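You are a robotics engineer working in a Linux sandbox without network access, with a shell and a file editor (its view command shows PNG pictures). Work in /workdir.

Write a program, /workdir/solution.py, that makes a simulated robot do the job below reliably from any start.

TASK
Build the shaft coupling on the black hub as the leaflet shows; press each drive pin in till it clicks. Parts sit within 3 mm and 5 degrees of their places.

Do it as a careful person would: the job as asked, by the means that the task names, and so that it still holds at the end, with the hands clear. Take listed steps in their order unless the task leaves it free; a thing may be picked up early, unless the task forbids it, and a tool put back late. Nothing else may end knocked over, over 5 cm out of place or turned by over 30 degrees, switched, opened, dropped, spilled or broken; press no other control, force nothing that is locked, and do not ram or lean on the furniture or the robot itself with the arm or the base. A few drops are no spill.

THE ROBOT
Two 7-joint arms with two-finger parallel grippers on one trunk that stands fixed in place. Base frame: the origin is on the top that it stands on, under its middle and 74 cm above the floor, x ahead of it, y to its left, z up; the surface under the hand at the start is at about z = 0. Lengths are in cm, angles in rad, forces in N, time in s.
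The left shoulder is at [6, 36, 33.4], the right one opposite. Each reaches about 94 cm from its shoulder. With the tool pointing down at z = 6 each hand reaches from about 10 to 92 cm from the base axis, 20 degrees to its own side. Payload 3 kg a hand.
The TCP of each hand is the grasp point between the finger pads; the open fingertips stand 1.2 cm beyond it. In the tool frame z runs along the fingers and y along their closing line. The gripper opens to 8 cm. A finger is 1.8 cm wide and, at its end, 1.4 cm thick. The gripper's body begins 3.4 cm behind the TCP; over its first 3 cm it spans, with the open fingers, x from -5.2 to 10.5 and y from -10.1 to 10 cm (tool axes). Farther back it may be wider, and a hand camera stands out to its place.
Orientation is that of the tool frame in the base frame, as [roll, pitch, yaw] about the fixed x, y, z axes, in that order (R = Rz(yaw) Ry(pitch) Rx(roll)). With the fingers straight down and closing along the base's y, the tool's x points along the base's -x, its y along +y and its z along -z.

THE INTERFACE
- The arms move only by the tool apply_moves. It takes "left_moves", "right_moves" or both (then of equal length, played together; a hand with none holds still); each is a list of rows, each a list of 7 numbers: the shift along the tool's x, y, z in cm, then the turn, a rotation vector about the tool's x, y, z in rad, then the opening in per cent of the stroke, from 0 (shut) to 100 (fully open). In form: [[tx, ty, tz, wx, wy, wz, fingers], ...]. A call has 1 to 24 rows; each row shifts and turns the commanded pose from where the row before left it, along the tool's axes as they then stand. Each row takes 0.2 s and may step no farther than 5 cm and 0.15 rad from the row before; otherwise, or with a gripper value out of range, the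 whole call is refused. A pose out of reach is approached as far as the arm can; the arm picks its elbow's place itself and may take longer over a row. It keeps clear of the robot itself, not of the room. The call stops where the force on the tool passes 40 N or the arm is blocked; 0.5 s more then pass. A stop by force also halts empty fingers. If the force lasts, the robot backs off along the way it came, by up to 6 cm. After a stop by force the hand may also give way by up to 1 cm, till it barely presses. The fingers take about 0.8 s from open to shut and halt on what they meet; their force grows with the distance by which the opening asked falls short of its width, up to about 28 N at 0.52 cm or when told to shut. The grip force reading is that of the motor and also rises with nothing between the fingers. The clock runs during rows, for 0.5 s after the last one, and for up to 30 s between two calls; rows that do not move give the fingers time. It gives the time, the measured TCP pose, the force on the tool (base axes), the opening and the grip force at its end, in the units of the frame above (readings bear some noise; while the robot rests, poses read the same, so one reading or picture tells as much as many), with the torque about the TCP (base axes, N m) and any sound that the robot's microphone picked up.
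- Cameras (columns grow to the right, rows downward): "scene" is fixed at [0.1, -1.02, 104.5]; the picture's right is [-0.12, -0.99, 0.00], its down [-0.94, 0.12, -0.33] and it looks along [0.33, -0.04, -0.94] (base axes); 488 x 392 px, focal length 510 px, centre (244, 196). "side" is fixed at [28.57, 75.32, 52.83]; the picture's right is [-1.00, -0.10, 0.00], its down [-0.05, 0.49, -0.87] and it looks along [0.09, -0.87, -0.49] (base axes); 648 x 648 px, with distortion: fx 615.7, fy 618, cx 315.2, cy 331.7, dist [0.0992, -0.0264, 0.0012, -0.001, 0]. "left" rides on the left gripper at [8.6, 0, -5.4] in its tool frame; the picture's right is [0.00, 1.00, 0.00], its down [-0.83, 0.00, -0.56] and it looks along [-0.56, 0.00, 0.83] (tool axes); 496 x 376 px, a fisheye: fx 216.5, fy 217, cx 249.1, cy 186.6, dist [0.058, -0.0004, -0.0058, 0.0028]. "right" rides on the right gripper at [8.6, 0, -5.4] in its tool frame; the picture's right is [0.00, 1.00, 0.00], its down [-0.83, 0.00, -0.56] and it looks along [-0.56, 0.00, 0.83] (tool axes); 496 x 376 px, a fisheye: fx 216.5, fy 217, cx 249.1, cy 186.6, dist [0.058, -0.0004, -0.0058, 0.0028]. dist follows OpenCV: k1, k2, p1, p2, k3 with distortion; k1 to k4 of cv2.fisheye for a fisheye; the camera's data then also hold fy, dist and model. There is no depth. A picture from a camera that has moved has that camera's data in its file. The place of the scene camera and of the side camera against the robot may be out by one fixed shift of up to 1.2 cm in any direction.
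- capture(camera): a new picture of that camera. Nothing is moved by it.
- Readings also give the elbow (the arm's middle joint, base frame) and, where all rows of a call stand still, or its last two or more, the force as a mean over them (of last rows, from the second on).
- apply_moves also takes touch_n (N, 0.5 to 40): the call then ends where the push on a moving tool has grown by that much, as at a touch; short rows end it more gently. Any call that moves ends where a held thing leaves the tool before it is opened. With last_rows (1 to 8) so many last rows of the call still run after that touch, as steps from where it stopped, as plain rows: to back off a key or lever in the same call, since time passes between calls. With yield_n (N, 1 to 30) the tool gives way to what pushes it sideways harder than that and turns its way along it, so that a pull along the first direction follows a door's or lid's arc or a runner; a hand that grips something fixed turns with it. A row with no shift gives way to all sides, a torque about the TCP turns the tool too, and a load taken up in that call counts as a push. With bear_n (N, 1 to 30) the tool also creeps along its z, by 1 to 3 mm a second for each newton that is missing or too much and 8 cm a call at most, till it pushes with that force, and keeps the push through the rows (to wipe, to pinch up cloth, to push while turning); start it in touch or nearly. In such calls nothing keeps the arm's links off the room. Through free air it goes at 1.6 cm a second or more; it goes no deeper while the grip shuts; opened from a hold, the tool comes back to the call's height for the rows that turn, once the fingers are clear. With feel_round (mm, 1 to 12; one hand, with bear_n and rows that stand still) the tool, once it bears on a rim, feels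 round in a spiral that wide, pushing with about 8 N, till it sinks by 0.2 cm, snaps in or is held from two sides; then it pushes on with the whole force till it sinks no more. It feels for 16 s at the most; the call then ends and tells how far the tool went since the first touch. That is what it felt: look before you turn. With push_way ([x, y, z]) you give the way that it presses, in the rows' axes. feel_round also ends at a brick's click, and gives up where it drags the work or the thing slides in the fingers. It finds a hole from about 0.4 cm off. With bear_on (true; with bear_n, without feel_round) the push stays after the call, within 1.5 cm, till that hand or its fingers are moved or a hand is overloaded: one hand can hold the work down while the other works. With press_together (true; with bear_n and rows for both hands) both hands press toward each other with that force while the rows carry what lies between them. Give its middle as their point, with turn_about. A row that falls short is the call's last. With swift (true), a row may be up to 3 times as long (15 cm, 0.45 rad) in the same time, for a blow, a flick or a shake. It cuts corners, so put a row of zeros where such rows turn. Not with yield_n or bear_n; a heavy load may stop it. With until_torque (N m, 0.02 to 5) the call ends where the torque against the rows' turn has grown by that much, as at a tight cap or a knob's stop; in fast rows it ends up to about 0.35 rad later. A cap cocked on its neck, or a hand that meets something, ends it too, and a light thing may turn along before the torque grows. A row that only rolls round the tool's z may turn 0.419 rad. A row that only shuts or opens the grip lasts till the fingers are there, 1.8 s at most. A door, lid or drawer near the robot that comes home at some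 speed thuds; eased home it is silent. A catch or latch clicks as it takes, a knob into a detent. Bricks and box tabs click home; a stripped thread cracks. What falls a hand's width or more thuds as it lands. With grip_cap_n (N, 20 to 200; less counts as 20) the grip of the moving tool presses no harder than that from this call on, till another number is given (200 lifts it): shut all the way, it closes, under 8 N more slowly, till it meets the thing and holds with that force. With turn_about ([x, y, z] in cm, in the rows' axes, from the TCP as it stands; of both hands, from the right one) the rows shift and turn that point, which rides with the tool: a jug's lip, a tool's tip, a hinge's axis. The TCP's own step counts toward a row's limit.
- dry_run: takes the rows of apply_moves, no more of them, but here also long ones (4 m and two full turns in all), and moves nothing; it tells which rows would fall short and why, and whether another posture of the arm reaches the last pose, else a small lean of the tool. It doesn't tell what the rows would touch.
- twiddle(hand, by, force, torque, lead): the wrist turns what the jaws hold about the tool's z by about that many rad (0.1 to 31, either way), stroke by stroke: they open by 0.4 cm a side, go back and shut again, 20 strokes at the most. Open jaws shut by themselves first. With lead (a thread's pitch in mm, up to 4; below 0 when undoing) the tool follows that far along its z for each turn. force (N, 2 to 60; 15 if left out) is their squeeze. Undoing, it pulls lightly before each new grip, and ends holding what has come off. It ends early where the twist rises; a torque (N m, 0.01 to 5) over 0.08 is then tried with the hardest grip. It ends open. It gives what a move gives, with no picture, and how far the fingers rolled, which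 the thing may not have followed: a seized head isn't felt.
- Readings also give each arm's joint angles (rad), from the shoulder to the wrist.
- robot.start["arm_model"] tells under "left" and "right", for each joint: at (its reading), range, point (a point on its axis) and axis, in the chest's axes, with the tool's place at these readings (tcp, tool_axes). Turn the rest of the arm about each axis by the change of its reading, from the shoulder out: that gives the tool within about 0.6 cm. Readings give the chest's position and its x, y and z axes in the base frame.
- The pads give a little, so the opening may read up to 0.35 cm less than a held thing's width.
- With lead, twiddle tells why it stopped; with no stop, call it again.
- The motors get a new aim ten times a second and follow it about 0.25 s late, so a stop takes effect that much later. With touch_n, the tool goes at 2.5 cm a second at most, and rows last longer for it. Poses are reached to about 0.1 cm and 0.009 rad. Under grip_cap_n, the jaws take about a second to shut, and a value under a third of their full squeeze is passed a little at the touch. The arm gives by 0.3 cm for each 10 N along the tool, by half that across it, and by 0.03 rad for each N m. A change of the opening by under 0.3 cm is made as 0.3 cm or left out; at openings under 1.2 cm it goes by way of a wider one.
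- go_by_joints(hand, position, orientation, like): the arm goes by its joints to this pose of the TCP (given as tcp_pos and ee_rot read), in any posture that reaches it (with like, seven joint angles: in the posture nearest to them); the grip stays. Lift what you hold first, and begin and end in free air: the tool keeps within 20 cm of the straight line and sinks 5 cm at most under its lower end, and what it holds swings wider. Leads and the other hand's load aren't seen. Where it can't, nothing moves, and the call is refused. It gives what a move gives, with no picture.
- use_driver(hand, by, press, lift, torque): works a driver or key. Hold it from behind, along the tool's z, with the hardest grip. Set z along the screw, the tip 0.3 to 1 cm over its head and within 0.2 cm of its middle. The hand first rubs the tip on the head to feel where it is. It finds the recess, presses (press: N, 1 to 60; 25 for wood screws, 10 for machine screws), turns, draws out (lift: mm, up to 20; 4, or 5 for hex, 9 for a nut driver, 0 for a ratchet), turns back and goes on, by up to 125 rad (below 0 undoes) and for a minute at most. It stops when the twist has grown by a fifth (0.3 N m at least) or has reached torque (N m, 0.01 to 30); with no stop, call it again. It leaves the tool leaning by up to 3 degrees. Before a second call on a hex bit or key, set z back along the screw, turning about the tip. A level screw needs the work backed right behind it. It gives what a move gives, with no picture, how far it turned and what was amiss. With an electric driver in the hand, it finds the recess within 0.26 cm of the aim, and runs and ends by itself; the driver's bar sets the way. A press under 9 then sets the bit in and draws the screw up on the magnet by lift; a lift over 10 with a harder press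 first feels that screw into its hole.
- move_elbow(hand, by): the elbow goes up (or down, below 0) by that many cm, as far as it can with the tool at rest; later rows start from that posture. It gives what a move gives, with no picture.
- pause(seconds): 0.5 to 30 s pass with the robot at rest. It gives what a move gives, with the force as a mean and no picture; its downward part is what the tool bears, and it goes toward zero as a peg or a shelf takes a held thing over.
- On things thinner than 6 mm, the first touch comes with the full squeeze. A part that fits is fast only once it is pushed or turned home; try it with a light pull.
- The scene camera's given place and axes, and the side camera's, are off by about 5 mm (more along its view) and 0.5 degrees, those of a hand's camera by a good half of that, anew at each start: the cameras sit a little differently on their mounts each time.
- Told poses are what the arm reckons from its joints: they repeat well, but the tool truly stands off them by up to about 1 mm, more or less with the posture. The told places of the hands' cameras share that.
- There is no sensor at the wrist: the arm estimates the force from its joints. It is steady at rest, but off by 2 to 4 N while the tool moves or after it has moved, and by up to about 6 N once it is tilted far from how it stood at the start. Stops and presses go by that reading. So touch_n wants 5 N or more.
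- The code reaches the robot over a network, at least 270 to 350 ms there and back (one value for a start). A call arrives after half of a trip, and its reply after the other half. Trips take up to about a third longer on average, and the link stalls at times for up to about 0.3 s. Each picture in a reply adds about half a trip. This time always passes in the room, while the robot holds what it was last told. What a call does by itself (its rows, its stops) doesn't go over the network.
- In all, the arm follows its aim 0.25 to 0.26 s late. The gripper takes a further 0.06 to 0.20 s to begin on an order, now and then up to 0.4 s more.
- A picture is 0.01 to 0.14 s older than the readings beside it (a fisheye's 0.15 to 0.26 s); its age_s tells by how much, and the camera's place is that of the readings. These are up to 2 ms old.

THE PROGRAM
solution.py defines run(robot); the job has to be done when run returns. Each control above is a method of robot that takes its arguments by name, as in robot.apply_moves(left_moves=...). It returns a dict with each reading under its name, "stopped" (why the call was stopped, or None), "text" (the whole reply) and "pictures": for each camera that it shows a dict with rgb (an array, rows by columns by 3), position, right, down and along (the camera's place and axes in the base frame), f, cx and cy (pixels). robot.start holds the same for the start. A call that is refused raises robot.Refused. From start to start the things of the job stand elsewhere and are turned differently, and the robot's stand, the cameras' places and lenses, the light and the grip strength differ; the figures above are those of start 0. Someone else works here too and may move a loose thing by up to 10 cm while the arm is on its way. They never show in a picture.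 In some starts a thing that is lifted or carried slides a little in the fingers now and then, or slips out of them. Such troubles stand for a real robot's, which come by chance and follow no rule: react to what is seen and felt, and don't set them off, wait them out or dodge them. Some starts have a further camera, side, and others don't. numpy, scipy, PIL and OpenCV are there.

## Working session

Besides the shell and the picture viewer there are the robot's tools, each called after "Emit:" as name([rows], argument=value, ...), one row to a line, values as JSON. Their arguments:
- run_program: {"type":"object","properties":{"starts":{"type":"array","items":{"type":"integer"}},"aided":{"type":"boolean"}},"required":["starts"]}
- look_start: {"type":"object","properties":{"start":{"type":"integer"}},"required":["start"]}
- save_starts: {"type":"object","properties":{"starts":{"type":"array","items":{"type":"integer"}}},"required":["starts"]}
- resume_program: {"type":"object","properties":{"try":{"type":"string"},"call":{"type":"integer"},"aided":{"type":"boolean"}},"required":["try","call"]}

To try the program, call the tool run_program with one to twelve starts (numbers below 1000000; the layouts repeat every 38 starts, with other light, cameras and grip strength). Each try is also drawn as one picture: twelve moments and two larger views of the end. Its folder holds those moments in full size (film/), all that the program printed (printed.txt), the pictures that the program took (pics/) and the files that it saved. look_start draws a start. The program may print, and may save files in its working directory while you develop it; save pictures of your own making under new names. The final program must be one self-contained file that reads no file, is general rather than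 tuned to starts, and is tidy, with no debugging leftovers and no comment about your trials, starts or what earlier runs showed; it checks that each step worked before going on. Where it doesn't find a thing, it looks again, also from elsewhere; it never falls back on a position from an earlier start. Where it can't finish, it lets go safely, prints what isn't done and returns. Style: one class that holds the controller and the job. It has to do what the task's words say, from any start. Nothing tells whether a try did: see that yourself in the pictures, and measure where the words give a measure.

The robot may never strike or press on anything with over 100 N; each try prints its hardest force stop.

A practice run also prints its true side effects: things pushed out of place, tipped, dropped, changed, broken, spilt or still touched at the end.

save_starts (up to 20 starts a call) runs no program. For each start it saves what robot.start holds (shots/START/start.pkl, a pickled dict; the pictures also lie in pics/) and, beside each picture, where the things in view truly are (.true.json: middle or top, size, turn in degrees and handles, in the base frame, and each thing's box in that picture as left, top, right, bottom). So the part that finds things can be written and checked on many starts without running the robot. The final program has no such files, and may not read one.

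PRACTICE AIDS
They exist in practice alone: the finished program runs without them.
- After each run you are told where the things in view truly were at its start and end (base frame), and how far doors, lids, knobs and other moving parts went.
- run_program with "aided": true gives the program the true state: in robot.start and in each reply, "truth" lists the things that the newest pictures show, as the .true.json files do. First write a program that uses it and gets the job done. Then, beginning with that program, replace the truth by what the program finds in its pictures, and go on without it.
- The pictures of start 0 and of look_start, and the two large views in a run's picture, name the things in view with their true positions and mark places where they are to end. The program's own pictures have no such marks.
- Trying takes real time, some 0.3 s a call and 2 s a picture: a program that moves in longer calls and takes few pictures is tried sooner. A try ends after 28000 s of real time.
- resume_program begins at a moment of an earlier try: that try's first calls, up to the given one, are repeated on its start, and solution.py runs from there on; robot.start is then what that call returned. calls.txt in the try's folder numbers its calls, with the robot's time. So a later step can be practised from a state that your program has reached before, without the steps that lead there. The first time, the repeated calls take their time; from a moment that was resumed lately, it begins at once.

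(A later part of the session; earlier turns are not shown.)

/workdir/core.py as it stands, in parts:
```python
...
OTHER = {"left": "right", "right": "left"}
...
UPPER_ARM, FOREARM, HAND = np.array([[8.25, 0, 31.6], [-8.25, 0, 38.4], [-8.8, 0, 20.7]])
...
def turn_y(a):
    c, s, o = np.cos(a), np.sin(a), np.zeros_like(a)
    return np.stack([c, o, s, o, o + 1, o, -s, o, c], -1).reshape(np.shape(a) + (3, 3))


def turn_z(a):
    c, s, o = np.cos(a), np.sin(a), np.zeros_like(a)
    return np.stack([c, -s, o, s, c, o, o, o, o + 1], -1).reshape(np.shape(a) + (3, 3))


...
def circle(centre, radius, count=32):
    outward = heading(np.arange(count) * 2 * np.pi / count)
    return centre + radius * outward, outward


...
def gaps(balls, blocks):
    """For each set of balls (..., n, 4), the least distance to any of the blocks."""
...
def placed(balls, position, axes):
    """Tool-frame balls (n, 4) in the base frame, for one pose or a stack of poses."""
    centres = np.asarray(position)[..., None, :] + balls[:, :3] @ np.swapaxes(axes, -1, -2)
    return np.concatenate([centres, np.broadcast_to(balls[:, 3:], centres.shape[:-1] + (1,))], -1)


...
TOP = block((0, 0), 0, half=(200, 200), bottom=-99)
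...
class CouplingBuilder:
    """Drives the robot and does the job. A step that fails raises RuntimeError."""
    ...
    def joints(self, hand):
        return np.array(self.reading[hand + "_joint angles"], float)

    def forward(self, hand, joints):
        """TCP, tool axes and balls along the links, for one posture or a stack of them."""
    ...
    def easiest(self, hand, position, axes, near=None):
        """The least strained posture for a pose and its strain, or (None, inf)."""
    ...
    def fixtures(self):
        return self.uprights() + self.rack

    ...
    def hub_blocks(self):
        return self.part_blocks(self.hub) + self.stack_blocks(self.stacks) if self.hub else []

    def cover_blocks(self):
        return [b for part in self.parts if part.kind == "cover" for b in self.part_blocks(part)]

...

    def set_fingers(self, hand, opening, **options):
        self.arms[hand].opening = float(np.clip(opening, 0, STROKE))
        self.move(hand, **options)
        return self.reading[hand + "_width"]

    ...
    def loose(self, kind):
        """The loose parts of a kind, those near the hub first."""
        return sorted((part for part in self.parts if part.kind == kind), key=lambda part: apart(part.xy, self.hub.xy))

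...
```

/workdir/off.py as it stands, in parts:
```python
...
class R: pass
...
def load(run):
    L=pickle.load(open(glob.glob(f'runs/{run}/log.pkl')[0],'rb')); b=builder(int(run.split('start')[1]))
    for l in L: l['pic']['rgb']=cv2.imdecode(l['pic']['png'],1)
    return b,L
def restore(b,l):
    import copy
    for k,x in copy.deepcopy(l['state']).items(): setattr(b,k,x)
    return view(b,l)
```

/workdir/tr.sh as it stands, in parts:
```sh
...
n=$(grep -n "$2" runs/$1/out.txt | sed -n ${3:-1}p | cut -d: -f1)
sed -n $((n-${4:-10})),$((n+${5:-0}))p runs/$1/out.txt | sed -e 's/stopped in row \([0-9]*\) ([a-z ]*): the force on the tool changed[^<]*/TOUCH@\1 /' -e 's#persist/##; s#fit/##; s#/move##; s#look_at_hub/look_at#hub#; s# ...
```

```bash
cd /workdir && sed -e 's/stopped in row \([0-9]*\) ([a-z ]*): the force on the tool changed[^<]*/TOUCH@\1 /' -e 's#persist/##; s#fit/##; s#/move##; s#look_at_hub/look_at#hub#; s#travel/follow#go#; s#set_fingers#f#; s#, #,#g' runs/032_start135/out.txt | awk 'NR>50' | grep -v "look_at/go\|park/go\|PIC" | cut -c1-190
```

```text
47 815.2 fetch/seat/hub/go l [31.89,-3.38,19.02] F [0.5,-1.1,0.2] w 1.29 37.7 [ 2.2  0.  -1.2  2.5  0.   0.7 -0.6] 
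48 818.5 fetch/seat/hub/go l [31.84,-3.38,13.09] F [0.3,-1.8,0.5] w 1.29 38.1 [ 1.   0.1  0.   2.5 -0.   0.5 -0.6] 
     m hub 1 [31.92  2.05] 0.524 rise -0.07 fit 0.76 ('err',[-0.08,0.05])
50 820.2 fetch/seat/go l [31.91,-2.59,12.62] F [0.1,-1.1,0.9] w 1.29 38.4 [ 0.9  0.1  0.   2.5 -0.   0.5 -0.6] 
51 822.9 fetch/seat/thread/lower l [31.88,-2.6,8.63] F [0.1,-0.7,1.2] w 1.29 38.1 
52 825.5 fetch/seat/thread/lower l [31.89,-2.62,8.08] F [0.5,-0.1,1.4] w 1.29 38.1 TOUCH@9 
SHORT pin False [-0.04 -0.01  1.43]
53 831.2 fetch/seat/thread l [32.0,-2.94,7.1] F [0.6,-1.2,2.2] w 1.29 38.0 the left tool went since the first touch: [0.1,-0.3,-0.96] stopped in row 5 (left hand): it sank and bears again,or
54 834.2 fetch/seat/thread l [32.05,-3.05,6.8] F [-2.9,2.8,26.2] w 1.33 38.0 
55 836.2 fetch/seat/release/f l [32.04,-3.02,6.81] F [0.2,-1.7,1.4] w 1.99 0.0 
56 837.5 fetch/seat/check_seat/press/withdraw l [31.99,-2.95,10.61] F [1.0,-1.5,0.4] w 1.99 0.0 
57 838.9 fetch/seat/check_seat/press/f l [32.01,-2.95,10.59] F [0.9,-1.4,0.4] w 0.0 29.1 
58 840.6 fetch/seat/check_seat/press/lower l [32.04,-2.58,8.88] F [0.6,-2.0,0.7] w 0.0 29.7 
59 844.1 fetch/seat/check_seat/press/lower l [32.19,-2.73,8.52] F [-0.5,-1.2,1.0] w 0.0 0.1 stopped in row 13 (left hand): the force on the tool passed its limit at 40 N (the readings are fr
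PRESS pin False 0.47
60 845.1 fetch/seat/check_seat/press/withdraw l [32.2,-2.7,10.54] F [0.8,-1.6,1.2] w 0.0 0.1 
SHOWS pin 4 False 0.47 []
61 846.4 fetch/seat/check_seat/f l [32.2,-2.71,10.52] F [0.7,-1.5,1.2] w 2.61 0.0 
62 848.4 fetch/seat/check_seat/lower l [32.06,-2.61,7.47] F [0.7,-0.9,1.4] w 2.61 0.1 
63 849.8 fetch/seat/check_seat/lower l [32.07,-2.61,6.95] F [1.0,-1.5,1.3] w 2.61 0.1 
64 851.5 fetch/seat/check_seat/close_on/f l [32.07,-2.6,6.96] F [1.4,-1.5,1.4] w 1.29 38.0 
65 852.9 fetch/seat/check_seat/withdraw l [32.08,-2.62,12.64] F [0.0,-0.8,0.2] w 1.29 37.4 
TROUBLE the pin does not go home
69 859.3 clear_hands/put_down/go l [28.45,-24.05,6.1] F [2.4,-1.5,0.7] w 1.29 37.9 [0.8 1.  0.3 1.3 0.6 1.5 0.8] 
70 862.1 clear_hands/put_down/lower l [24.44,-24.01,3.44] F [2.5,-1.6,0.8] w 1.29 37.5 
71 864.4 clear_hands/put_down/lower l [23.54,-24.04,2.99] F [4.1,-1.3,6.4] w 1.29 38.0 
72 866.4 clear_hands/put_down/release/f l [23.52,-24.04,2.99] F [2.0,-2.0,1.7] w 2.42 0.1 
73 868.6 clear_hands/put_down/withdraw l [35.47,-23.96,10.48] F [1.5,-1.1,0.8] w 2.42 0.0 
74 872.1 check_again/hub/go l [31.95,-2.61,15.97] F [0.0,-1.4,1.9] w 2.42 0.1 [ 0.7  0.1  0.3  2.5 -0.   0.6 -0.6] 
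     m hub 1 [31.94  2.04] 0.526 rise -0.06 fit 0.82 ('err',[-0.06,0.04])
76 873.9 check_again/go l [31.93,-2.67,13.71] F [0.9,-1.4,0.5] w 2.42 0.1 [ 0.8  0.1  0.1  2.5 -0.   0.5 -0.6] 
77 875.3 check_again/check_seat/press/f l [31.92,-2.66,13.61] F [0.6,-1.5,0.4] w 0.0 29.3 
78 878.1 check_again/check_seat/press/lower l [31.94,-2.64,8.89] F [-0.3,-1.5,1.6] w 0.0 28.9 
79 882.7 check_again/check_seat/press/lower l [31.97,-2.68,6.04] F [0.2,-0.7,0.7] w 0.0 29.6 
PRESS pin False -2.01
80 883.9 check_again/check_seat/press/withdraw l [31.92,-2.57,10.45] F [0.1,-2.0,1.3] w 0.0 29.5 
SHOWS pin 4 False -2.01 []
83 890.2 fetch/set_aside/pick/f l [29.42,-23.95,9.35] F [1.5,-1.8,1.4] w 2.89 0.0 
84 891.5 fetch/set_aside/pick/go l [23.3,-24.08,6.86] F [1.1,-1.1,2.2] w 2.89 0.1 [1.1 0.7 0.1 1.8 0.2 0.7 1.1] 
     m pin 1 [ 22.38 -24.02] 3.149 rise 0.0 fit 1.02 
     m pin 2 [ 22.45 -24.03] 3.143 rise 0.07 fit 1.05 
86 895.2 fetch/set_aside/pick/grip/lower l [22.02,-24.08,2.04] F [0.5,-0.5,2.0] w 2.89 0.2 
87 896.4 fetch/set_aside/pick/grip/lower l [21.95,-24.03,1.64] F [-0.1,-1.3,2.2] w 2.89 0.0 
88 898.0 fetch/set_aside/pick/grip/close_on/f l [21.96,-24.03,1.65] F [-0.1,-1.1,2.1] w 1.29 37.7 
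89 899.6 fetch/set_aside/pick/withdraw l [24.24,-24.01,10.61] F [0.9,-2.6,0.4] w 1.29 37.9 
92 903.8 fetch/set_aside/put_down/go l [18.81,-18.44,7.31] F [1.1,-1.5,0.7] w 1.25 37.7 [1.2 0.5 0.1 2.  0.2 0.8 0.6] 
93 906.7 fetch/set_aside/put_down/lower l [17.85,-17.88,2.76] F [0.3,-1.7,0.2] w 1.25 38.1 
94 909.2 fetch/set_aside/put_down/lower l [17.59,-17.79,1.64] F [0.4,-1.8,2.1] w 1.25 38.0 TOUCH@7 
95 910.9 fetch/set_aside/put_down/release/f l [17.59,-17.79,1.63] F [0.5,-2.0,2.0] w 2.38 0.1 
96 912.5 fetch/set_aside/put_down/withdraw l [19.55,-18.86,10.54] F [0.5,-1.7,0.7] w 2.38 0.1 
99 916.0 fetch/pick/f l [22.68,-20.73,9.46] F [1.1,-0.9,1.6] w 2.85 0.1 
100 917.2 fetch/pick/go l [17.71,-17.95,6.89] F [0.5,-1.0,1.5] w 2.85 0.2 [1.4 0.5 0.  2.2 0.  0.5 0.8] 
     m pin 1 [ 17.9 -18. ] 2.591 rise 0.0 fit 0.91 
     m pin 2 [ 18.   -18.07] 2.607 rise 0.02 fit 0.92 
102 920.8 fetch/pick/grip/lower l [17.69,-17.89,1.92] F [0.6,-1.0,0.8] w 2.85 0.1 
103 922.0 fetch/pick/grip/lower l [17.72,-17.88,1.45] F [0.8,-0.7,2.0] w 2.85 0.1 
104 923.6 fetch/pick/grip/close_on/f l [17.72,-17.88,1.46] F [0.9,-0.6,2.0] w 1.29 37.8 
105 925.3 fetch/pick/withdraw l [17.67,-17.83,10.54] F [0.0,-1.1,0.2] w 1.29 37.1 
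TROUBLE the left arm does not get to [ 42. -15.  18.]
106 931.7 clear_hands/back_out l [21.43,-11.81,13.88] F [-0.5,-2.1,0.8] w 1.29 38.3 
110 947.1 clear_hands/put_down/go l [39.99,17.96,29.99] F [-0.5,-1.6,0.4] w 1.25 37.9 [ 0.5 -0.5 -0.   2.6 -0.   1.   0.5] 
111 949.9 clear_hands/put_down/go l [18.17,-17.74,7.39] F [0.6,-1.4,0.9] w 1.25 37.5 [ 1.3  0.4  0.   2.2 -0.   0.5 -0.7] 
112 952.9 clear_hands/put_down/lower l [18.19,-17.68,2.58] F [0.9,-1.6,0.1] w 1.25 38.6 
113 955.1 clear_hands/put_down/lower l [18.2,-17.73,1.58] F [0.3,-1.7,4.2] w 1.25 38.3 
114 957.1 clear_hands/put_down/release/f l [18.21,-17.72,1.58] F [0.6,-1.6,0.0] w 2.38 0.1 
115 958.7 clear_hands/put_down/withdraw l [18.16,-17.59,10.56] F [0.5,-0.8,1.7] w 2.38 0.0 
119 968.3 fetch/pick/f l [23.26,-19.42,9.49] F [0.2,-0.9,1.4] w 2.85 0.0 
120 971.0 fetch/pick/go l [39.99,18.01,30.01] F [0.1,-1.6,0.5] w 2.85 0.0 [ 0.5 -0.5 -0.   2.6 -0.   1.   0.5] 
121 973.6 fetch/pick/go l [18.03,-17.79,6.89] F [-0.2,-0.2,1.3] w 2.85 0.0 [ 1.3  0.5  0.   2.2 -0.   0.5 -0.7] 
     m pin 1 [ 17.98 -17.99] 1.047 rise 0.0 fit 0.95 
     m pin 2 [ 17.94 -18.07] 1.05 rise -0.15 fit 0.97 
123 977.3 fetch/pick/grip/lower l [18.09,-17.75,1.97] F [1.0,-1.1,1.5] w 2.85 0.1 
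124 978.6 fetch/pick/grip/lower l [18.07,-17.74,1.41] F [-0.5,-2.4,1.2] w 2.85 0.0 
125 980.2 fetch/pick/grip/close_on/f l [18.07,-17.74,1.43] F [-0.7,-2.5,1.7] w 1.29 37.9 
126 981.8 fetch/pick/withdraw l [18.07,-17.73,10.57] F [0.4,-1.8,0.9] w 1.29 37.5 
127 983.7 fetch/hand_over/go l [42.0,-15.01,18.02] F [0.5,-0.5,1.2] w 1.29 37.6 [ 0.8  0.3  0.2  2.1  0.3  0.4 -0.8] 
128 988.2 fetch/hand_over/go r [42.96,-24.01,20.53] F [0.7,-0.5,-2.9] w 2.89 0.1 [-1.3  0.1  1.2  2.6  1.1  1.3 -2.6] 
129 992.2 fetch/hand_over r [42.27,-17.38,18.06] F [-1.4,-1.2,-2.2] w 2.89 0.1 
130 993.8 fetch/hand_over/close_on/f r [42.23,-17.4,18.06] F [-3.7,-1.3,-1.8] w 1.29 37.8 
131 995.5 fetch/hand_over/release/f l [41.97,-14.99,18.02] F [0.2,-1.0,1.1] w 2.89 0.0 
132 997.0 fetch/hand_over l [41.72,-11.88,26.5] F [0.8,-0.4,1.7] w 2.89 0.1 
134 1006.2 fetch/seat/hub/go r [29.31,-2.56,19.06] F [-0.2,-0.4,-1.9] w 1.29 37.6 [ 1.6 -0.2 -0.7  2.7 -0.2  0.6 -3.1] 
135 1007.7 fetch/seat/hub/go r [29.29,-2.5,13.02] F [-0.9,0.1,-1.4] w 1.29 38.4 [ 1.7 -0.  -0.7  2.7 -0.   0.4 -3.2] 
     m hub 1 [31.89  1.94] 0.526 rise -0.08 fit 0.75 ('err',[-0.11,-0.06])
137 1010.6 fetch/seat/go r [31.93,-2.66,12.61] F [-0.2,2.0,-2.4] w 1.29 38.3 [ 1.   0.  -0.   2.7 -0.   0.4 -3.3] 
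138 1013.2 fetch/seat/thread/lower r [31.87,-2.64,8.61] F [0.5,1.1,-2.0] w 1.29 38.1 
139 1016.3 fetch/seat/thread/lower r [31.95,-2.67,7.75] F [0.8,0.7,-0.8] w 1.29 37.9 TOUCH@11 
SHORT pin False [0.05 0.05 1.1 ]
140 1019.3 fetch/seat/thread r [32.0,-2.7,6.88] F [-0.1,0.5,1.3] w 1.29 37.6 the right tool went since the first touch: [0.04,-0.03,-0.9] stopped in row 5 (right hand): it sank and bears aga
141 1022.0 fetch/seat/thread r [32.03,-2.64,6.45] F [-4.0,-2.0,18.2] w 1.29 38.4 heard: snap 
142 1024.0 fetch/seat/release/f r [32.03,-2.64,6.44] F [0.1,0.4,-0.8] w 1.99 0.1 
SHOWS pin 4 True 0.0 []
143 1025.3 fetch/seat/check_seat/withdraw r [31.93,-2.69,10.56] F [-0.8,0.9,-2.0] w 1.99 0.1 
DRAG pin [55.89  7.49] 1.4 [-0.97  0.26  0.  ] 0.5 0.5 right
150 1050.8 fetch/set_aside/drag/go r [49.51,7.7,21.26] F [0.5,-3.0,-3.2] w 1.99 0.1 [ 1.3  0.3 -0.5  2.2 -0.6  0.4 -1.8] 
151 1052.4 fetch/set_aside/drag/go r [53.03,7.64,7.75] F [-0.2,0.1,-3.9] w 1.99 0.2 [ 1.3  0.7 -0.5  2.1 -0.4  0.2 -1.8] 
152 1053.7 fetch/set_aside/drag/f r [53.03,7.64,7.71] F [-0.4,0.2,-4.0] w 0.0 29.5 
153 1056.3 fetch/set_aside/drag/lower r [54.85,7.71,4.24] F [-1.5,-0.4,-2.6] w 0.0 29.5 
154 1058.9 fetch/set_aside/drag/lower r [55.62,7.65,2.89] F [-2.2,-0.4,-2.4] w 0.0 29.8 
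155 1060.4 fetch/set_aside/drag r [55.61,7.68,2.88] F [-2.5,0.3,-2.6] w 0.0 29.6 TOUCH@3 
156 1061.4 fetch/set_aside/drag r [55.61,7.67,2.88] F [-2.8,-0.6,-0.5] w 0.0 28.9 
157 1066.4 fetch/set_aside/drag r [49.94,9.18,2.73] F [-0.2,0.8,-2.3] w 0.0 29.5 
158 1068.0 fetch/set_aside/drag/withdraw r [45.6,9.08,10.48] F [1.9,0.7,-1.9] w 0.0 29.6 
167 1092.2 fetch/set_aside/pick/f r [46.5,6.73,8.78] F [0.1,0.8,-2.3] w 6.01 0.0 
168 1093.5 fetch/set_aside/pick/go r [51.53,7.09,6.08] F [0.6,-1.4,-3.9] w 6.01 0.2 [ 1.6  0.9 -0.7  2.2  0.1 -0.1 -2.2] 
     m pin 1 [55.35  7.56] 4.829 rise 0.0 fit 0.87 ('err',[-0.05,-0.04])
     m pin 2 [55.34  7.55] 4.824 rise 0.15 fit 0.89 ('err',[-0.06,-0.05])
170 1097.0 fetch/set_aside/pick/grip/lower r [54.49,7.51,2.03] F [1.1,-1.6,-1.8] w 6.01 0.2 
171 1098.4 fetch/set_aside/pick/grip/lower r [54.83,7.79,1.95] F [2.9,-1.0,-2.7] w 6.01 0.1 the right forearm leant on something,up to 38 N hardest press of base,trunk or arm so far: 38 N 
172 1099.9 fetch/set_aside/pick/grip/close_on/f r [54.82,7.78,1.98] F [2.5,-1.3,-2.6] w 4.6 0.2 the right forearm leant on something,up to 38 N hardest press of base,trunk or arm so far: 38 
173 1102.0 fetch/set_aside/pick/grip/close_on/f r [54.82,7.74,2.0] F [1.5,0.2,4.1] w 4.41 23.0 the right forearm leant on something,up to 30 N hardest press of base,trunk or arm so far: 38 N
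174 1103.8 fetch/set_aside/pick/withdraw r [48.14,6.81,10.46] F [0.8,-0.5,-5.3] w 4.41 22.7 the right forearm leant on something,up to 8 N hardest press of base,trunk or arm so far: 38 N <ve
179 1114.6 fetch/set_aside/put_down/go r [20.09,-14.31,6.39] F [1.5,1.6,-1.4] w 4.41 22.9 [ 1.1  0.2 -0.1  2.7 -0.   0.9 -0. ] hardest press of base,trunk or arm so far: 38 N <ve pin [-0.33 
180 1117.6 fetch/set_aside/put_down/lower r [18.63,-16.8,2.64] F [1.8,1.8,-2.3] w 4.41 23.4 hardest press of base,trunk or arm so far: 38 N <ve pin [-0.32 -0.05  1.32] 90>
181 1119.8 fetch/set_aside/put_down/lower r [18.35,-17.28,2.0] F [2.9,2.1,-0.3] w 4.41 22.6 hardest press of base,trunk or arm so far: 38 N TOUCH@7 <ve pin [-0.33 -0.04  1.38] 90>
182 1121.4 fetch/set_aside/put_down/release/f r [18.35,-17.28,1.99] F [2.9,2.0,-0.8] w 5.5 0.1 hardest press of base,trunk or arm so far: 38 N 
183 1123.3 fetch/set_aside/put_down/withdraw r [21.63,-11.71,10.49] F [1.4,-0.7,-2.9] w 5.5 0.1 hardest press of base,trunk or arm so far: 38 N 
187 1133.9 fetch/pick/f l [22.7,-20.73,9.48] F [0.2,-1.5,1.1] w 2.89 0.1 hardest press of base,trunk or arm so far: 38 N 
188 1135.2 fetch/pick/go l [17.7,-17.48,6.86] F [-0.1,-0.7,1.1] w 2.89 0.1 [ 1.3  0.5  0.   2.2 -0.1  0.5  0.9] hardest press of base,trunk or arm so far: 38 N 
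     m pin 1 [ 17.93 -17.64] 2.64 rise 0.0 fit 1.03 ('err',[-0.17,0.16])
     m pin 2 [ 18.04 -17.72] 2.633 rise 0.01 fit 0.98 ('err',[-0.06,0.08])
190 1138.8 fetch/pick/grip/lower l [17.73,-17.52,1.94] F [0.7,-1.4,2.0] w 2.89 0.1 hardest press of base,trunk or arm so far: 38 N 
191 1140.0 fetch/pick/grip/lower l [17.72,-17.49,1.44] F [0.2,-1.2,2.1] w 2.89 0.0 hardest press of base,trunk or arm so far: 38 N 
192 1141.9 fetch/pick/grip/close_on/f l [17.73,-17.5,1.45] F [0.1,-1.2,2.2] w 1.29 38.2 hardest press of base,trunk or arm so far: 38 N 
193 1143.5 fetch/pick/withdraw l [17.78,-17.48,10.49] F [1.0,-1.6,0.8] w 0.0 28.9 hardest press of base,trunk or arm so far: 38 N stopped in row 4 (left hand): the held thing left the tool; 
194 fetch/pick/withdraw/take_reply/holds PAUSE 0.0 29.9 5.5 0.1
195 fetch/pick/withdraw/take_reply/holds PAUSE 0.0 30.1 5.5 0.1
196 fetch/pick/withdraw/take_reply/holds PAUSE 0.0 29.5 5.5 0.1
TROUBLE the pin slipped out of the left hand
204 1169.8 fetch/pick/f l [22.7,-20.34,9.48] F [0.5,-1.1,0.8] w 2.89 0.1 hardest press of base,trunk or arm so far: 38 N 
205 1171.1 fetch/pick/go l [17.67,-17.51,6.84] F [0.1,-0.8,1.3] w 2.89 0.1 [ 1.3  0.5  0.   2.2 -0.1  0.5  0.9] hardest press of base,trunk or arm so far: 38 N 
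     m pin 1 [ 17.92 -17.56] 2.621 rise 0.0 fit 0.9 ('err',[-0.18,0.14])
     m pin 2 [ 18.05 -17.68] 2.619 rise 0.01 fit 0.89 ('err',[-0.05,0.02])
207 1174.8 fetch/pick/grip/lower l [17.75,-17.52,1.89] F [0.6,-0.9,1.7] w 2.89 0.0 hardest press of base,trunk or arm so far: 38 N 
208 1176.1 fetch/pick/grip/lower l [17.73,-17.5,1.4] F [0.2,-2.0,0.6] w 2.89 0.0 hardest press of base,trunk or arm so far: 38 N 
209 1177.7 fetch/pick/grip/close_on/f l [17.73,-17.5,1.41] F [0.2,-2.3,0.8] w 1.29 38.0 hardest press of base,trunk or arm so far: 38 N 
210 1179.3 fetch/pick/withdraw l [17.66,-17.44,10.54] F [0.7,-2.6,-1.1] w 1.29 38.2 hardest press of base,trunk or arm so far: 38 N <ve pin [-0.43 -0.06  0.74] 90>
211 1181.9 fetch/hand_over/go l [40.03,18.0,29.97] F [-0.3,-1.4,0.9] w 1.29 37.9 [ 0.5 -0.5 -0.   2.6 -0.   1.   0.5] hardest press of base,trunk or arm so far: 38 N <ve pin [-0.37 -0.    0.
212 1184.8 fetch/hand_over/go l [42.01,-14.97,18.02] F [-0.3,-2.0,1.1] w 1.29 37.9 [ 0.8  0.3  0.2  2.2  0.3  0.4 -0.8] hardest press of base,trunk or arm so far: 38 N <ve pin [-0.41 -0.07  
213 1189.2 fetch/hand_over/go r [42.89,-24.02,20.54] F [-0.5,-0.2,-1.9] w 5.5 0.0 [-1.3  0.1  1.1  2.6  1.2  1.3 -2.6] hardest press of base,trunk or arm so far: 38 N 
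214 1193.2 fetch/hand_over r [42.23,-17.43,18.13] F [-1.4,0.1,-3.1] w 2.89 0.1 hardest press of base,trunk or arm so far: 38 N 
215 1194.8 fetch/hand_over/close_on/f r [42.23,-17.44,18.13] F [-1.8,0.5,-2.9] w 1.29 38.3 hardest press of base,trunk or arm so far: 38 N 
216 1196.5 fetch/hand_over/release/f l [42.01,-14.95,18.03] F [0.3,-2.3,1.5] w 2.89 0.0 hardest press of base,trunk or arm so far: 38 N 
217 1198.1 fetch/hand_over l [41.68,-11.93,26.41] F [0.1,-1.7,1.8] w 2.89 0.1 hardest press of base,trunk or arm so far: 38 N 
   REFUSED fetch/seat/hub/go right [36.5 -0.7 19. ] [ 2.05 -0.03 -1.2   2.5  -0.05  0.66  1.41] it found no way there; nothing moved
219 1206.0 fetch/seat/hub/go/follow r [37.48,-14.19,12.07] F [1.5,-1.3,-2.5] w 1.29 38.2 [ 0.4  0.1  0.   2.6  0.6  0.9 -0.6] hardest press of base,trunk or arm so far: 38 N <ve pin [0.01 0.
220 1210.0 fetch/seat/hub/go/follow r [36.49,-0.63,19.05] F [0.6,-1.1,-3.3] w 1.29 38.0 [ 1.9 -0.  -1.   2.5 -0.   0.7  1.4] hardest press of base,trunk or arm so far: 38 N <ve pin [0.01 0.0
221 1212.6 fetch/seat/hub/go r [36.52,-0.67,13.05] F [1.0,-0.9,0.1] w 1.29 38.6 [ 1.   0.1 -0.1  2.5  0.   0.5  1.4] hardest press of base,trunk or arm so far: 38 N <ve pin [ 0.   -0.03  1.9
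     m hub 1 [31.92  2.01] 0.524 rise -0.04 fit 0.7 ('err',[-0.08,0.01])
223 1214.5 fetch/seat/go r [35.93,-0.28,12.63] F [0.0,-0.9,-1.0] w 1.29 38.1 [ 0.8  0.1  0.1  2.5 -0.   0.5  1.4] hardest press of base,trunk or arm so far: 38 N <ve pin [ 0.02 -0.02  1.93] 
224 1217.1 fetch/seat/thread/lower r [35.9,-0.27,8.61] F [-0.4,0.1,-2.2] w 1.29 38.2 hardest press of base,trunk or arm so far: 38 N <ve pin [-0.01 -0.01  2.01] 0>
225 1220.0 fetch/seat/thread/lower r [36.03,-0.28,7.84] F [-0.4,0.1,-1.4] w 1.29 38.1 hardest press of base,trunk or arm so far: 38 N TOUCH@10 <ve pin [ 0.02 -0.02  1.94] 0>
SHORT pin False [0.08 0.03 1.19]
226 1223.5 fetch/seat/thread r [35.99,-0.2,6.94] F [1.1,0.3,-0.5] w 1.29 37.5 the right tool went since the first touch: [-0.05,0.04,-0.89] hardest press of base,trunk or arm so far: 38 N st
227 1226.3 fetch/seat/thread r [36.08,-0.2,6.5] F [-2.1,-5.4,16.6] w 1.33 38.1 heard: snap hardest press of base,trunk or arm so far: 38 N <ve pin [-0.06 -0.06  1.9 ] 2>
228 1228.3 fetch/seat/release/f r [36.09,-0.23,6.49] F [1.1,0.6,-1.4] w 1.99 0.1 hardest press of base,trunk or arm so far: 38 N 
SHOWS pin 5 True 0.0 [([0.15,0.01,4.6],2)]
229 1229.6 fetch/seat/check_seat/withdraw r [36.01,-0.23,10.5] F [-0.1,0.0,-2.3] w 1.99 0.1 hardest press of base,trunk or arm so far: 38 N 
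WALL {'go_by_joints': 641.9695861339569,'capture': 68.0479006767273,'apply_moves': 638.1956582069397,'pause': 10.010570526123047} 1385.7157762050629 26.496269783 Fri Dec 25 16:11:46 2026
```

```bash
cd /workdir && for f in runs/*/out.txt; do n=$(grep -c "leant on" $f); [ $n -gt 0 ] && echo $f $n $(grep -m1 "leant on" $f | cut -c1-230); done; cat > t15.py <<'EOF'
from off import *
b,L=load('032_start135'); e=[x for x in L if x['n']<170][-1]; restore(b,e)
p,ax=e['pose']; p=p+5.5*ax[:,2]; print('tilt',np.arcsin(ax[2,0]),p)
q,_=b.easiest('right',p,ax,np.array([1.6,0.9,-0.7,2.2,0.1,-0.1,-2.2])); print(q); 
q0,s=b.easiest('right',p,ax); print(q0,s)
for q in (q,q0):
    P,A,links=b.forward('right',q); print(links)
    print('hub',gaps(links[2:],b.hub_blocks()),'cover',gaps(links[2:],b.cover_blocks()),'fix',gaps(links[2:],b.fixtures()),'top',gaps(links[2:],[TOP]))
print(b.hub.xy,b.loose('cover'))
EOF
python3 t15.py; ls runs/032_start135/film
```

```text
runs/018_start1/out.txt 4 6 9.7 survey/sweep/look_at/travel/follow r [59.16, -31.39, 30.87] F [1.6, 1.3, -2.0] w 7.99 0.1 [ 0. 0.3 -0. 1.7 0.2 1.6 0.4] the right wrist leant on something, up to 139 N stopped (right hand): the arm was blocked (hand o
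runs/018_start11/out.txt 3 6 11.3 survey/sweep/look_at/travel/follow r [59.16, -31.37, 30.72] F [-1.7, -0.6, -0.5] w 8.0 0.0 [ 0. 0.3 -0. 1.7 0.2 1.6 0.4] the right wrist leant on something, up to 118 N stopped (right hand): the arm was blocked; the
runs/018_start13/out.txt 3 6 10.5 survey/sweep/look_at/travel/follow r [59.08, -31.18, 30.86] F [0.2, 0.3, -0.3] w 8.0 0.1 [ 0. 0.3 -0. 1.7 0.2 1.6 0.4] the right wrist leant on something, up to 24 N stopped (right hand): the force on the tool passed
runs/018_start19/out.txt 6 6 10.2 survey/sweep/look_at/travel/follow r [59.05, -31.31, 30.84] F [1.4, -0.9, -1.3] w 8.0 0.0 [ 0. 0.3 -0. 1.7 0.2 1.6 0.4] the right wrist leant on something, up to 26 N stopped (right hand): the force on the tool passe
runs/018_start27/out.txt 4 6 11.4 survey/sweep/look_at/travel/follow r [59.02, -31.06, 30.86] F [-0.6, -0.1, 1.9] w 8.02 0.1 [ 0. 0.3 -0. 1.7 0.2 1.6 0.4] the right wrist leant on something, up to 38 N hardest press of base, trunk or arm so far: 33 N
runs/018_start5/out.txt 4 6 10.0 survey/sweep/look_at/travel/follow r [59.01, -30.98, 30.91] F [-0.7, 1.3, -0.5] w 8.0 0.1 [ 0. 0.3 -0. 1.7 0.2 1.6 0.4] the right wrist leant on something, up to 90 N hardest press of base, trunk or arm so far: 82 N
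runs/021_start12/out.txt 2 126 311.9 persist/clear_hands/put_down/withdraw/move r [45.51, -6.01, 10.56] F [-0.3, 1.8, -1.1] w 2.38 0.0 the right wrist leant on something, up to 4 N
runs/023_start74/out.txt 4 1482 3342.6 persist/persist/fit/fetch/set_aside/drag/lower/move r [54.75, 10.15, 4.07] F [-1.7, -0.2, 0.4] w 0.0 17.8 the right forearm leant on something, up to 10 N
runs/032_start135/out.txt 4 171 1098.4 persist/fit/fetch/set_aside/pick/grip/lower/move r [54.83, 7.79, 1.95] F [2.9, -1.0, -2.7] w 6.01 0.1 the right forearm leant on something, up to 38 N hardest press of base, trunk or arm so far: 38 N
tilt 0.6489999999999998 [54.834  7.452  1.698]
[ 1.44   0.983 -0.657  2.031  0.089 -0.132 -2.202]
[ 1.445  0.987 -0.64   2.025  0.223 -0.13  -2.322] 0.6237573277770792
[[ 10.433 -21.525  39.445   8.   ]
 [ 14.875  -7.021  45.489   8.   ]
 [ 20.92   -5.621  37.879   8.   ]
 [ 26.966  -4.22   30.269   8.   ]
 [ 33.011  -2.82   22.66    8.   ]
 [ 39.056  -1.42   15.05    8.   ]]
hub 2.0481014224334206 cover 6.729735356146348 fix 14.117459949271161 top 99.0
[[ 10.314 -21.448  39.344   8.   ]
 [ 14.637  -6.866  45.288   8.   ]
 [ 20.562  -5.354  37.605   8.   ]
 [ 26.487  -3.843  29.922   8.   ]
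 [ 32.411  -2.331  22.239   8.   ]
 [ 38.336  -0.819  14.556   8.   ]]
hub 1.156042789031014 cover 6.747596696839606 fix 14.547637785073665 top 99.0
[31.891  1.944] [namespace(kind='cover', xy=array([ 36.922, -14.123]), yaw=np.float64(-0.3661843015845127), rise=np.float64(-0.026268119840351597), fit=np.float64(0.5051675468939946), range=np.float64(26.125178059884497))]
00_704s.png
01_742s.png
02_782s.png
03_825s.png
04_872s.png
05_921s.png
06_971s.png
07_1024s.png
08_1082s.png
09_1139s.png
10_1201s.png
11_1233s.png
```

```bash
cd /workdir && grep -n -B6 -m1 "leant on" runs/023_start74/out.txt | cut -c1-230; grep -n -B8 -m1 "leant on" runs/021_start12/out.txt | cut -c1-230; cat > t16.py <<'EOF'
from off import *
def frames(b,hand,joints):
    arm=b.arms[hand]; q=np.asarray(joints)*arm.signs
    upper=turn_z(q[0])@turn_y(q[1])@turn_z(q[2]); fore=upper@turn_y(q[3]); l5=fore@turn_z(q[4])
    return arm.shoulder+upper@UPPER_ARM+fore@FOREARM,l5
if __name__=='__main__':
  b,L=load('032_start135'); e=[x for x in L if x['n']<170][-1]; restore(b,e)
  p,ax=e['pose']; p=p+5.3*ax[:,2]
  q,_=b.easiest('right',p,ax,np.array([1.6,0.9,-0.7,2.2,0.1,-0.1,-2.2]))
  w,l5=frames(b,'right',q)
  for s in (1,-1):
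    B=placed(np.array([[0,7*s,0,6.],[0,8.5*s,-8,4.5]]),w,l5); print(s,B,gaps(B[:,None],b.hub_blocks()))
  # picture check: where is the side plate in the start pictures
  st=pickle.load(open('shots/0/start.pkl','rb')); r=R(); r.start=st; b=CouplingBuilder(r); ims=[]
  for cam in ('scene','side'):
    pic=st['pictures'][cam]; im=cv2.resize(pic['rgb'][...,::-1],None,fx=1.5,fy=1.5)
    A=np.array([pic['right'],pic['down'],pic['along']]).T
    for h in OTHER:
        w,l5=frames(b,h,b.joints(h))
        for B,c in ((placed(np.array([[0,7,0,6.],[0,8.5,-9,4.5],[0,7,-18,4.5]]),w,l5),(0,0,255)),(b.forward(h,b.joints(h))[2][2:],(0,255,255))):
            for x in B:
                l=(x[:3]-pic['position'])@A; u=(l[:2]/l[2]*pic['f']+[pic['cx'],pic['cy']])*1.5
                cv2.circle(im,tuple(u.round().astype(int).tolist()),int(x[3]/l[2]*pic['f']*1.5),c,1)
    ims.append(cv2.resize(im,(int(im.shape[1]*700/im.shape[0]),700)))
  cv2.imwrite('v/b.png',np.hstack(ims))
EOF
python3 t16.py
```

```text
1617-1476 3328.2 persist/persist/fit/fetch/set_aside/drag/travel/park/travel/follow l [38.02, 57.97, 44.0] F [1.1, 0.7, -0.6] w 6.03 0.0 [-0.6 -0.5 -0.   2.3 -0.   1.4 -0.1] 
1618-1477 3330.1 persist/persist/fit/fetch/set_aside/drag/travel/follow r [38.01, -58.01, 57.96] F [0.4, 0.2, -0.4] w 2.0 0.1 [-0.6 -0.5 -0.   1.9 -0.   1.7 -0.1] 
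1619-1478 3332.8 persist/persist/fit/fetch/set_aside/drag/travel/follow r [40.01, -17.98, 29.96] F [-0.6, 0.8, 1.5] w 2.0 0.1 [ 0.5 -0.5 -0.   2.6 -0.   1.   0.5] 
1620-1479 3337.4 persist/persist/fit/fetch/set_aside/drag/travel/follow r [46.38, 10.07, 19.63] F [-1.3, -0.6, -0.5] w 2.0 0.1 [ 2.1  0.8 -1.2  2.3  0.   0.2 -2. ] 
1621-1480 3339.0 persist/persist/fit/fetch/set_aside/drag/travel/follow r [51.82, 10.0, 6.71] F [-1.2, 0.1, 0.4] w 2.0 0.0 [ 1.8  1.  -0.9  2.1  0.  -0.  -1.8] 
1622-1481 3340.2 persist/persist/fit/fetch/set_aside/drag/set_fingers/move r [51.82, 10.0, 6.72] F [-1.2, 0.1, 0.6] w 0.0 17.4 
1623:1482 3342.6 persist/persist/fit/fetch/set_aside/drag/lower/move r [54.75, 10.15, 4.07] F [-1.7, -0.2, 0.4] w 0.0 17.8 the right forearm leant on something, up to 10 N 
147-TROUBLE the pin does not go home
148-119 298.5 persist/clear_hands/put_down/look_at/travel/follow r [35.99, 14.23, 18.64] F [-0.5, 2.1, -1.0] w 1.26 44.5 [ 1.   0.3 -0.   2.1 -0.   0.8  0.1] 
149-120 300.6 persist/clear_hands/put_down/look_at/travel/follow r [40.8, -5.99, 8.07] F [-1.5, 2.0, -0.4] w 1.26 44.9 [0.4 0.4 0.2 2.2 0.3 1.1 0.4] 
150-121 persist/clear_hands/put_down/look_at/look right PIC
151-122 303.1 persist/clear_hands/put_down/travel/follow r [38.47, -5.97, 6.09] F [2.1, 1.3, 1.8] w 1.26 44.7 [0.4 0.7 0.2 1.9 0.4 1.4 0.3] 
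152-123 305.9 persist/clear_hands/put_down/lower/move r [34.48, -6.02, 3.44] F [2.1, 2.3, 1.9] w 1.26 45.5 
153-124 308.2 persist/clear_hands/put_down/lower/move r [33.46, -5.98, 2.87] F [0.2, 1.8, 3.0] w 1.27 45.0 
154-125 309.9 persist/clear_hands/put_down/release/set_fingers/move r [33.45, -5.99, 2.79] F [0.4, 1.5, 2.1] w 2.38 0.1 
155:126 311.9 persist/clear_hands/put_down/withdraw/move r [45.51, -6.01, 10.56] F [-0.3, 1.8, -1.1] w 2.38 0.0 the right wrist leant on something, up to 4 N 
1 [[34.012  2.185 11.794  6.   ]
 [28.589  3.333 17.755  4.5  ]] [-0.614  6.416]
-1 [[43.86  -5.052 18.624  6.   ]
 [40.548 -5.454 26.048  4.5  ]] [10.447 16.443]
```

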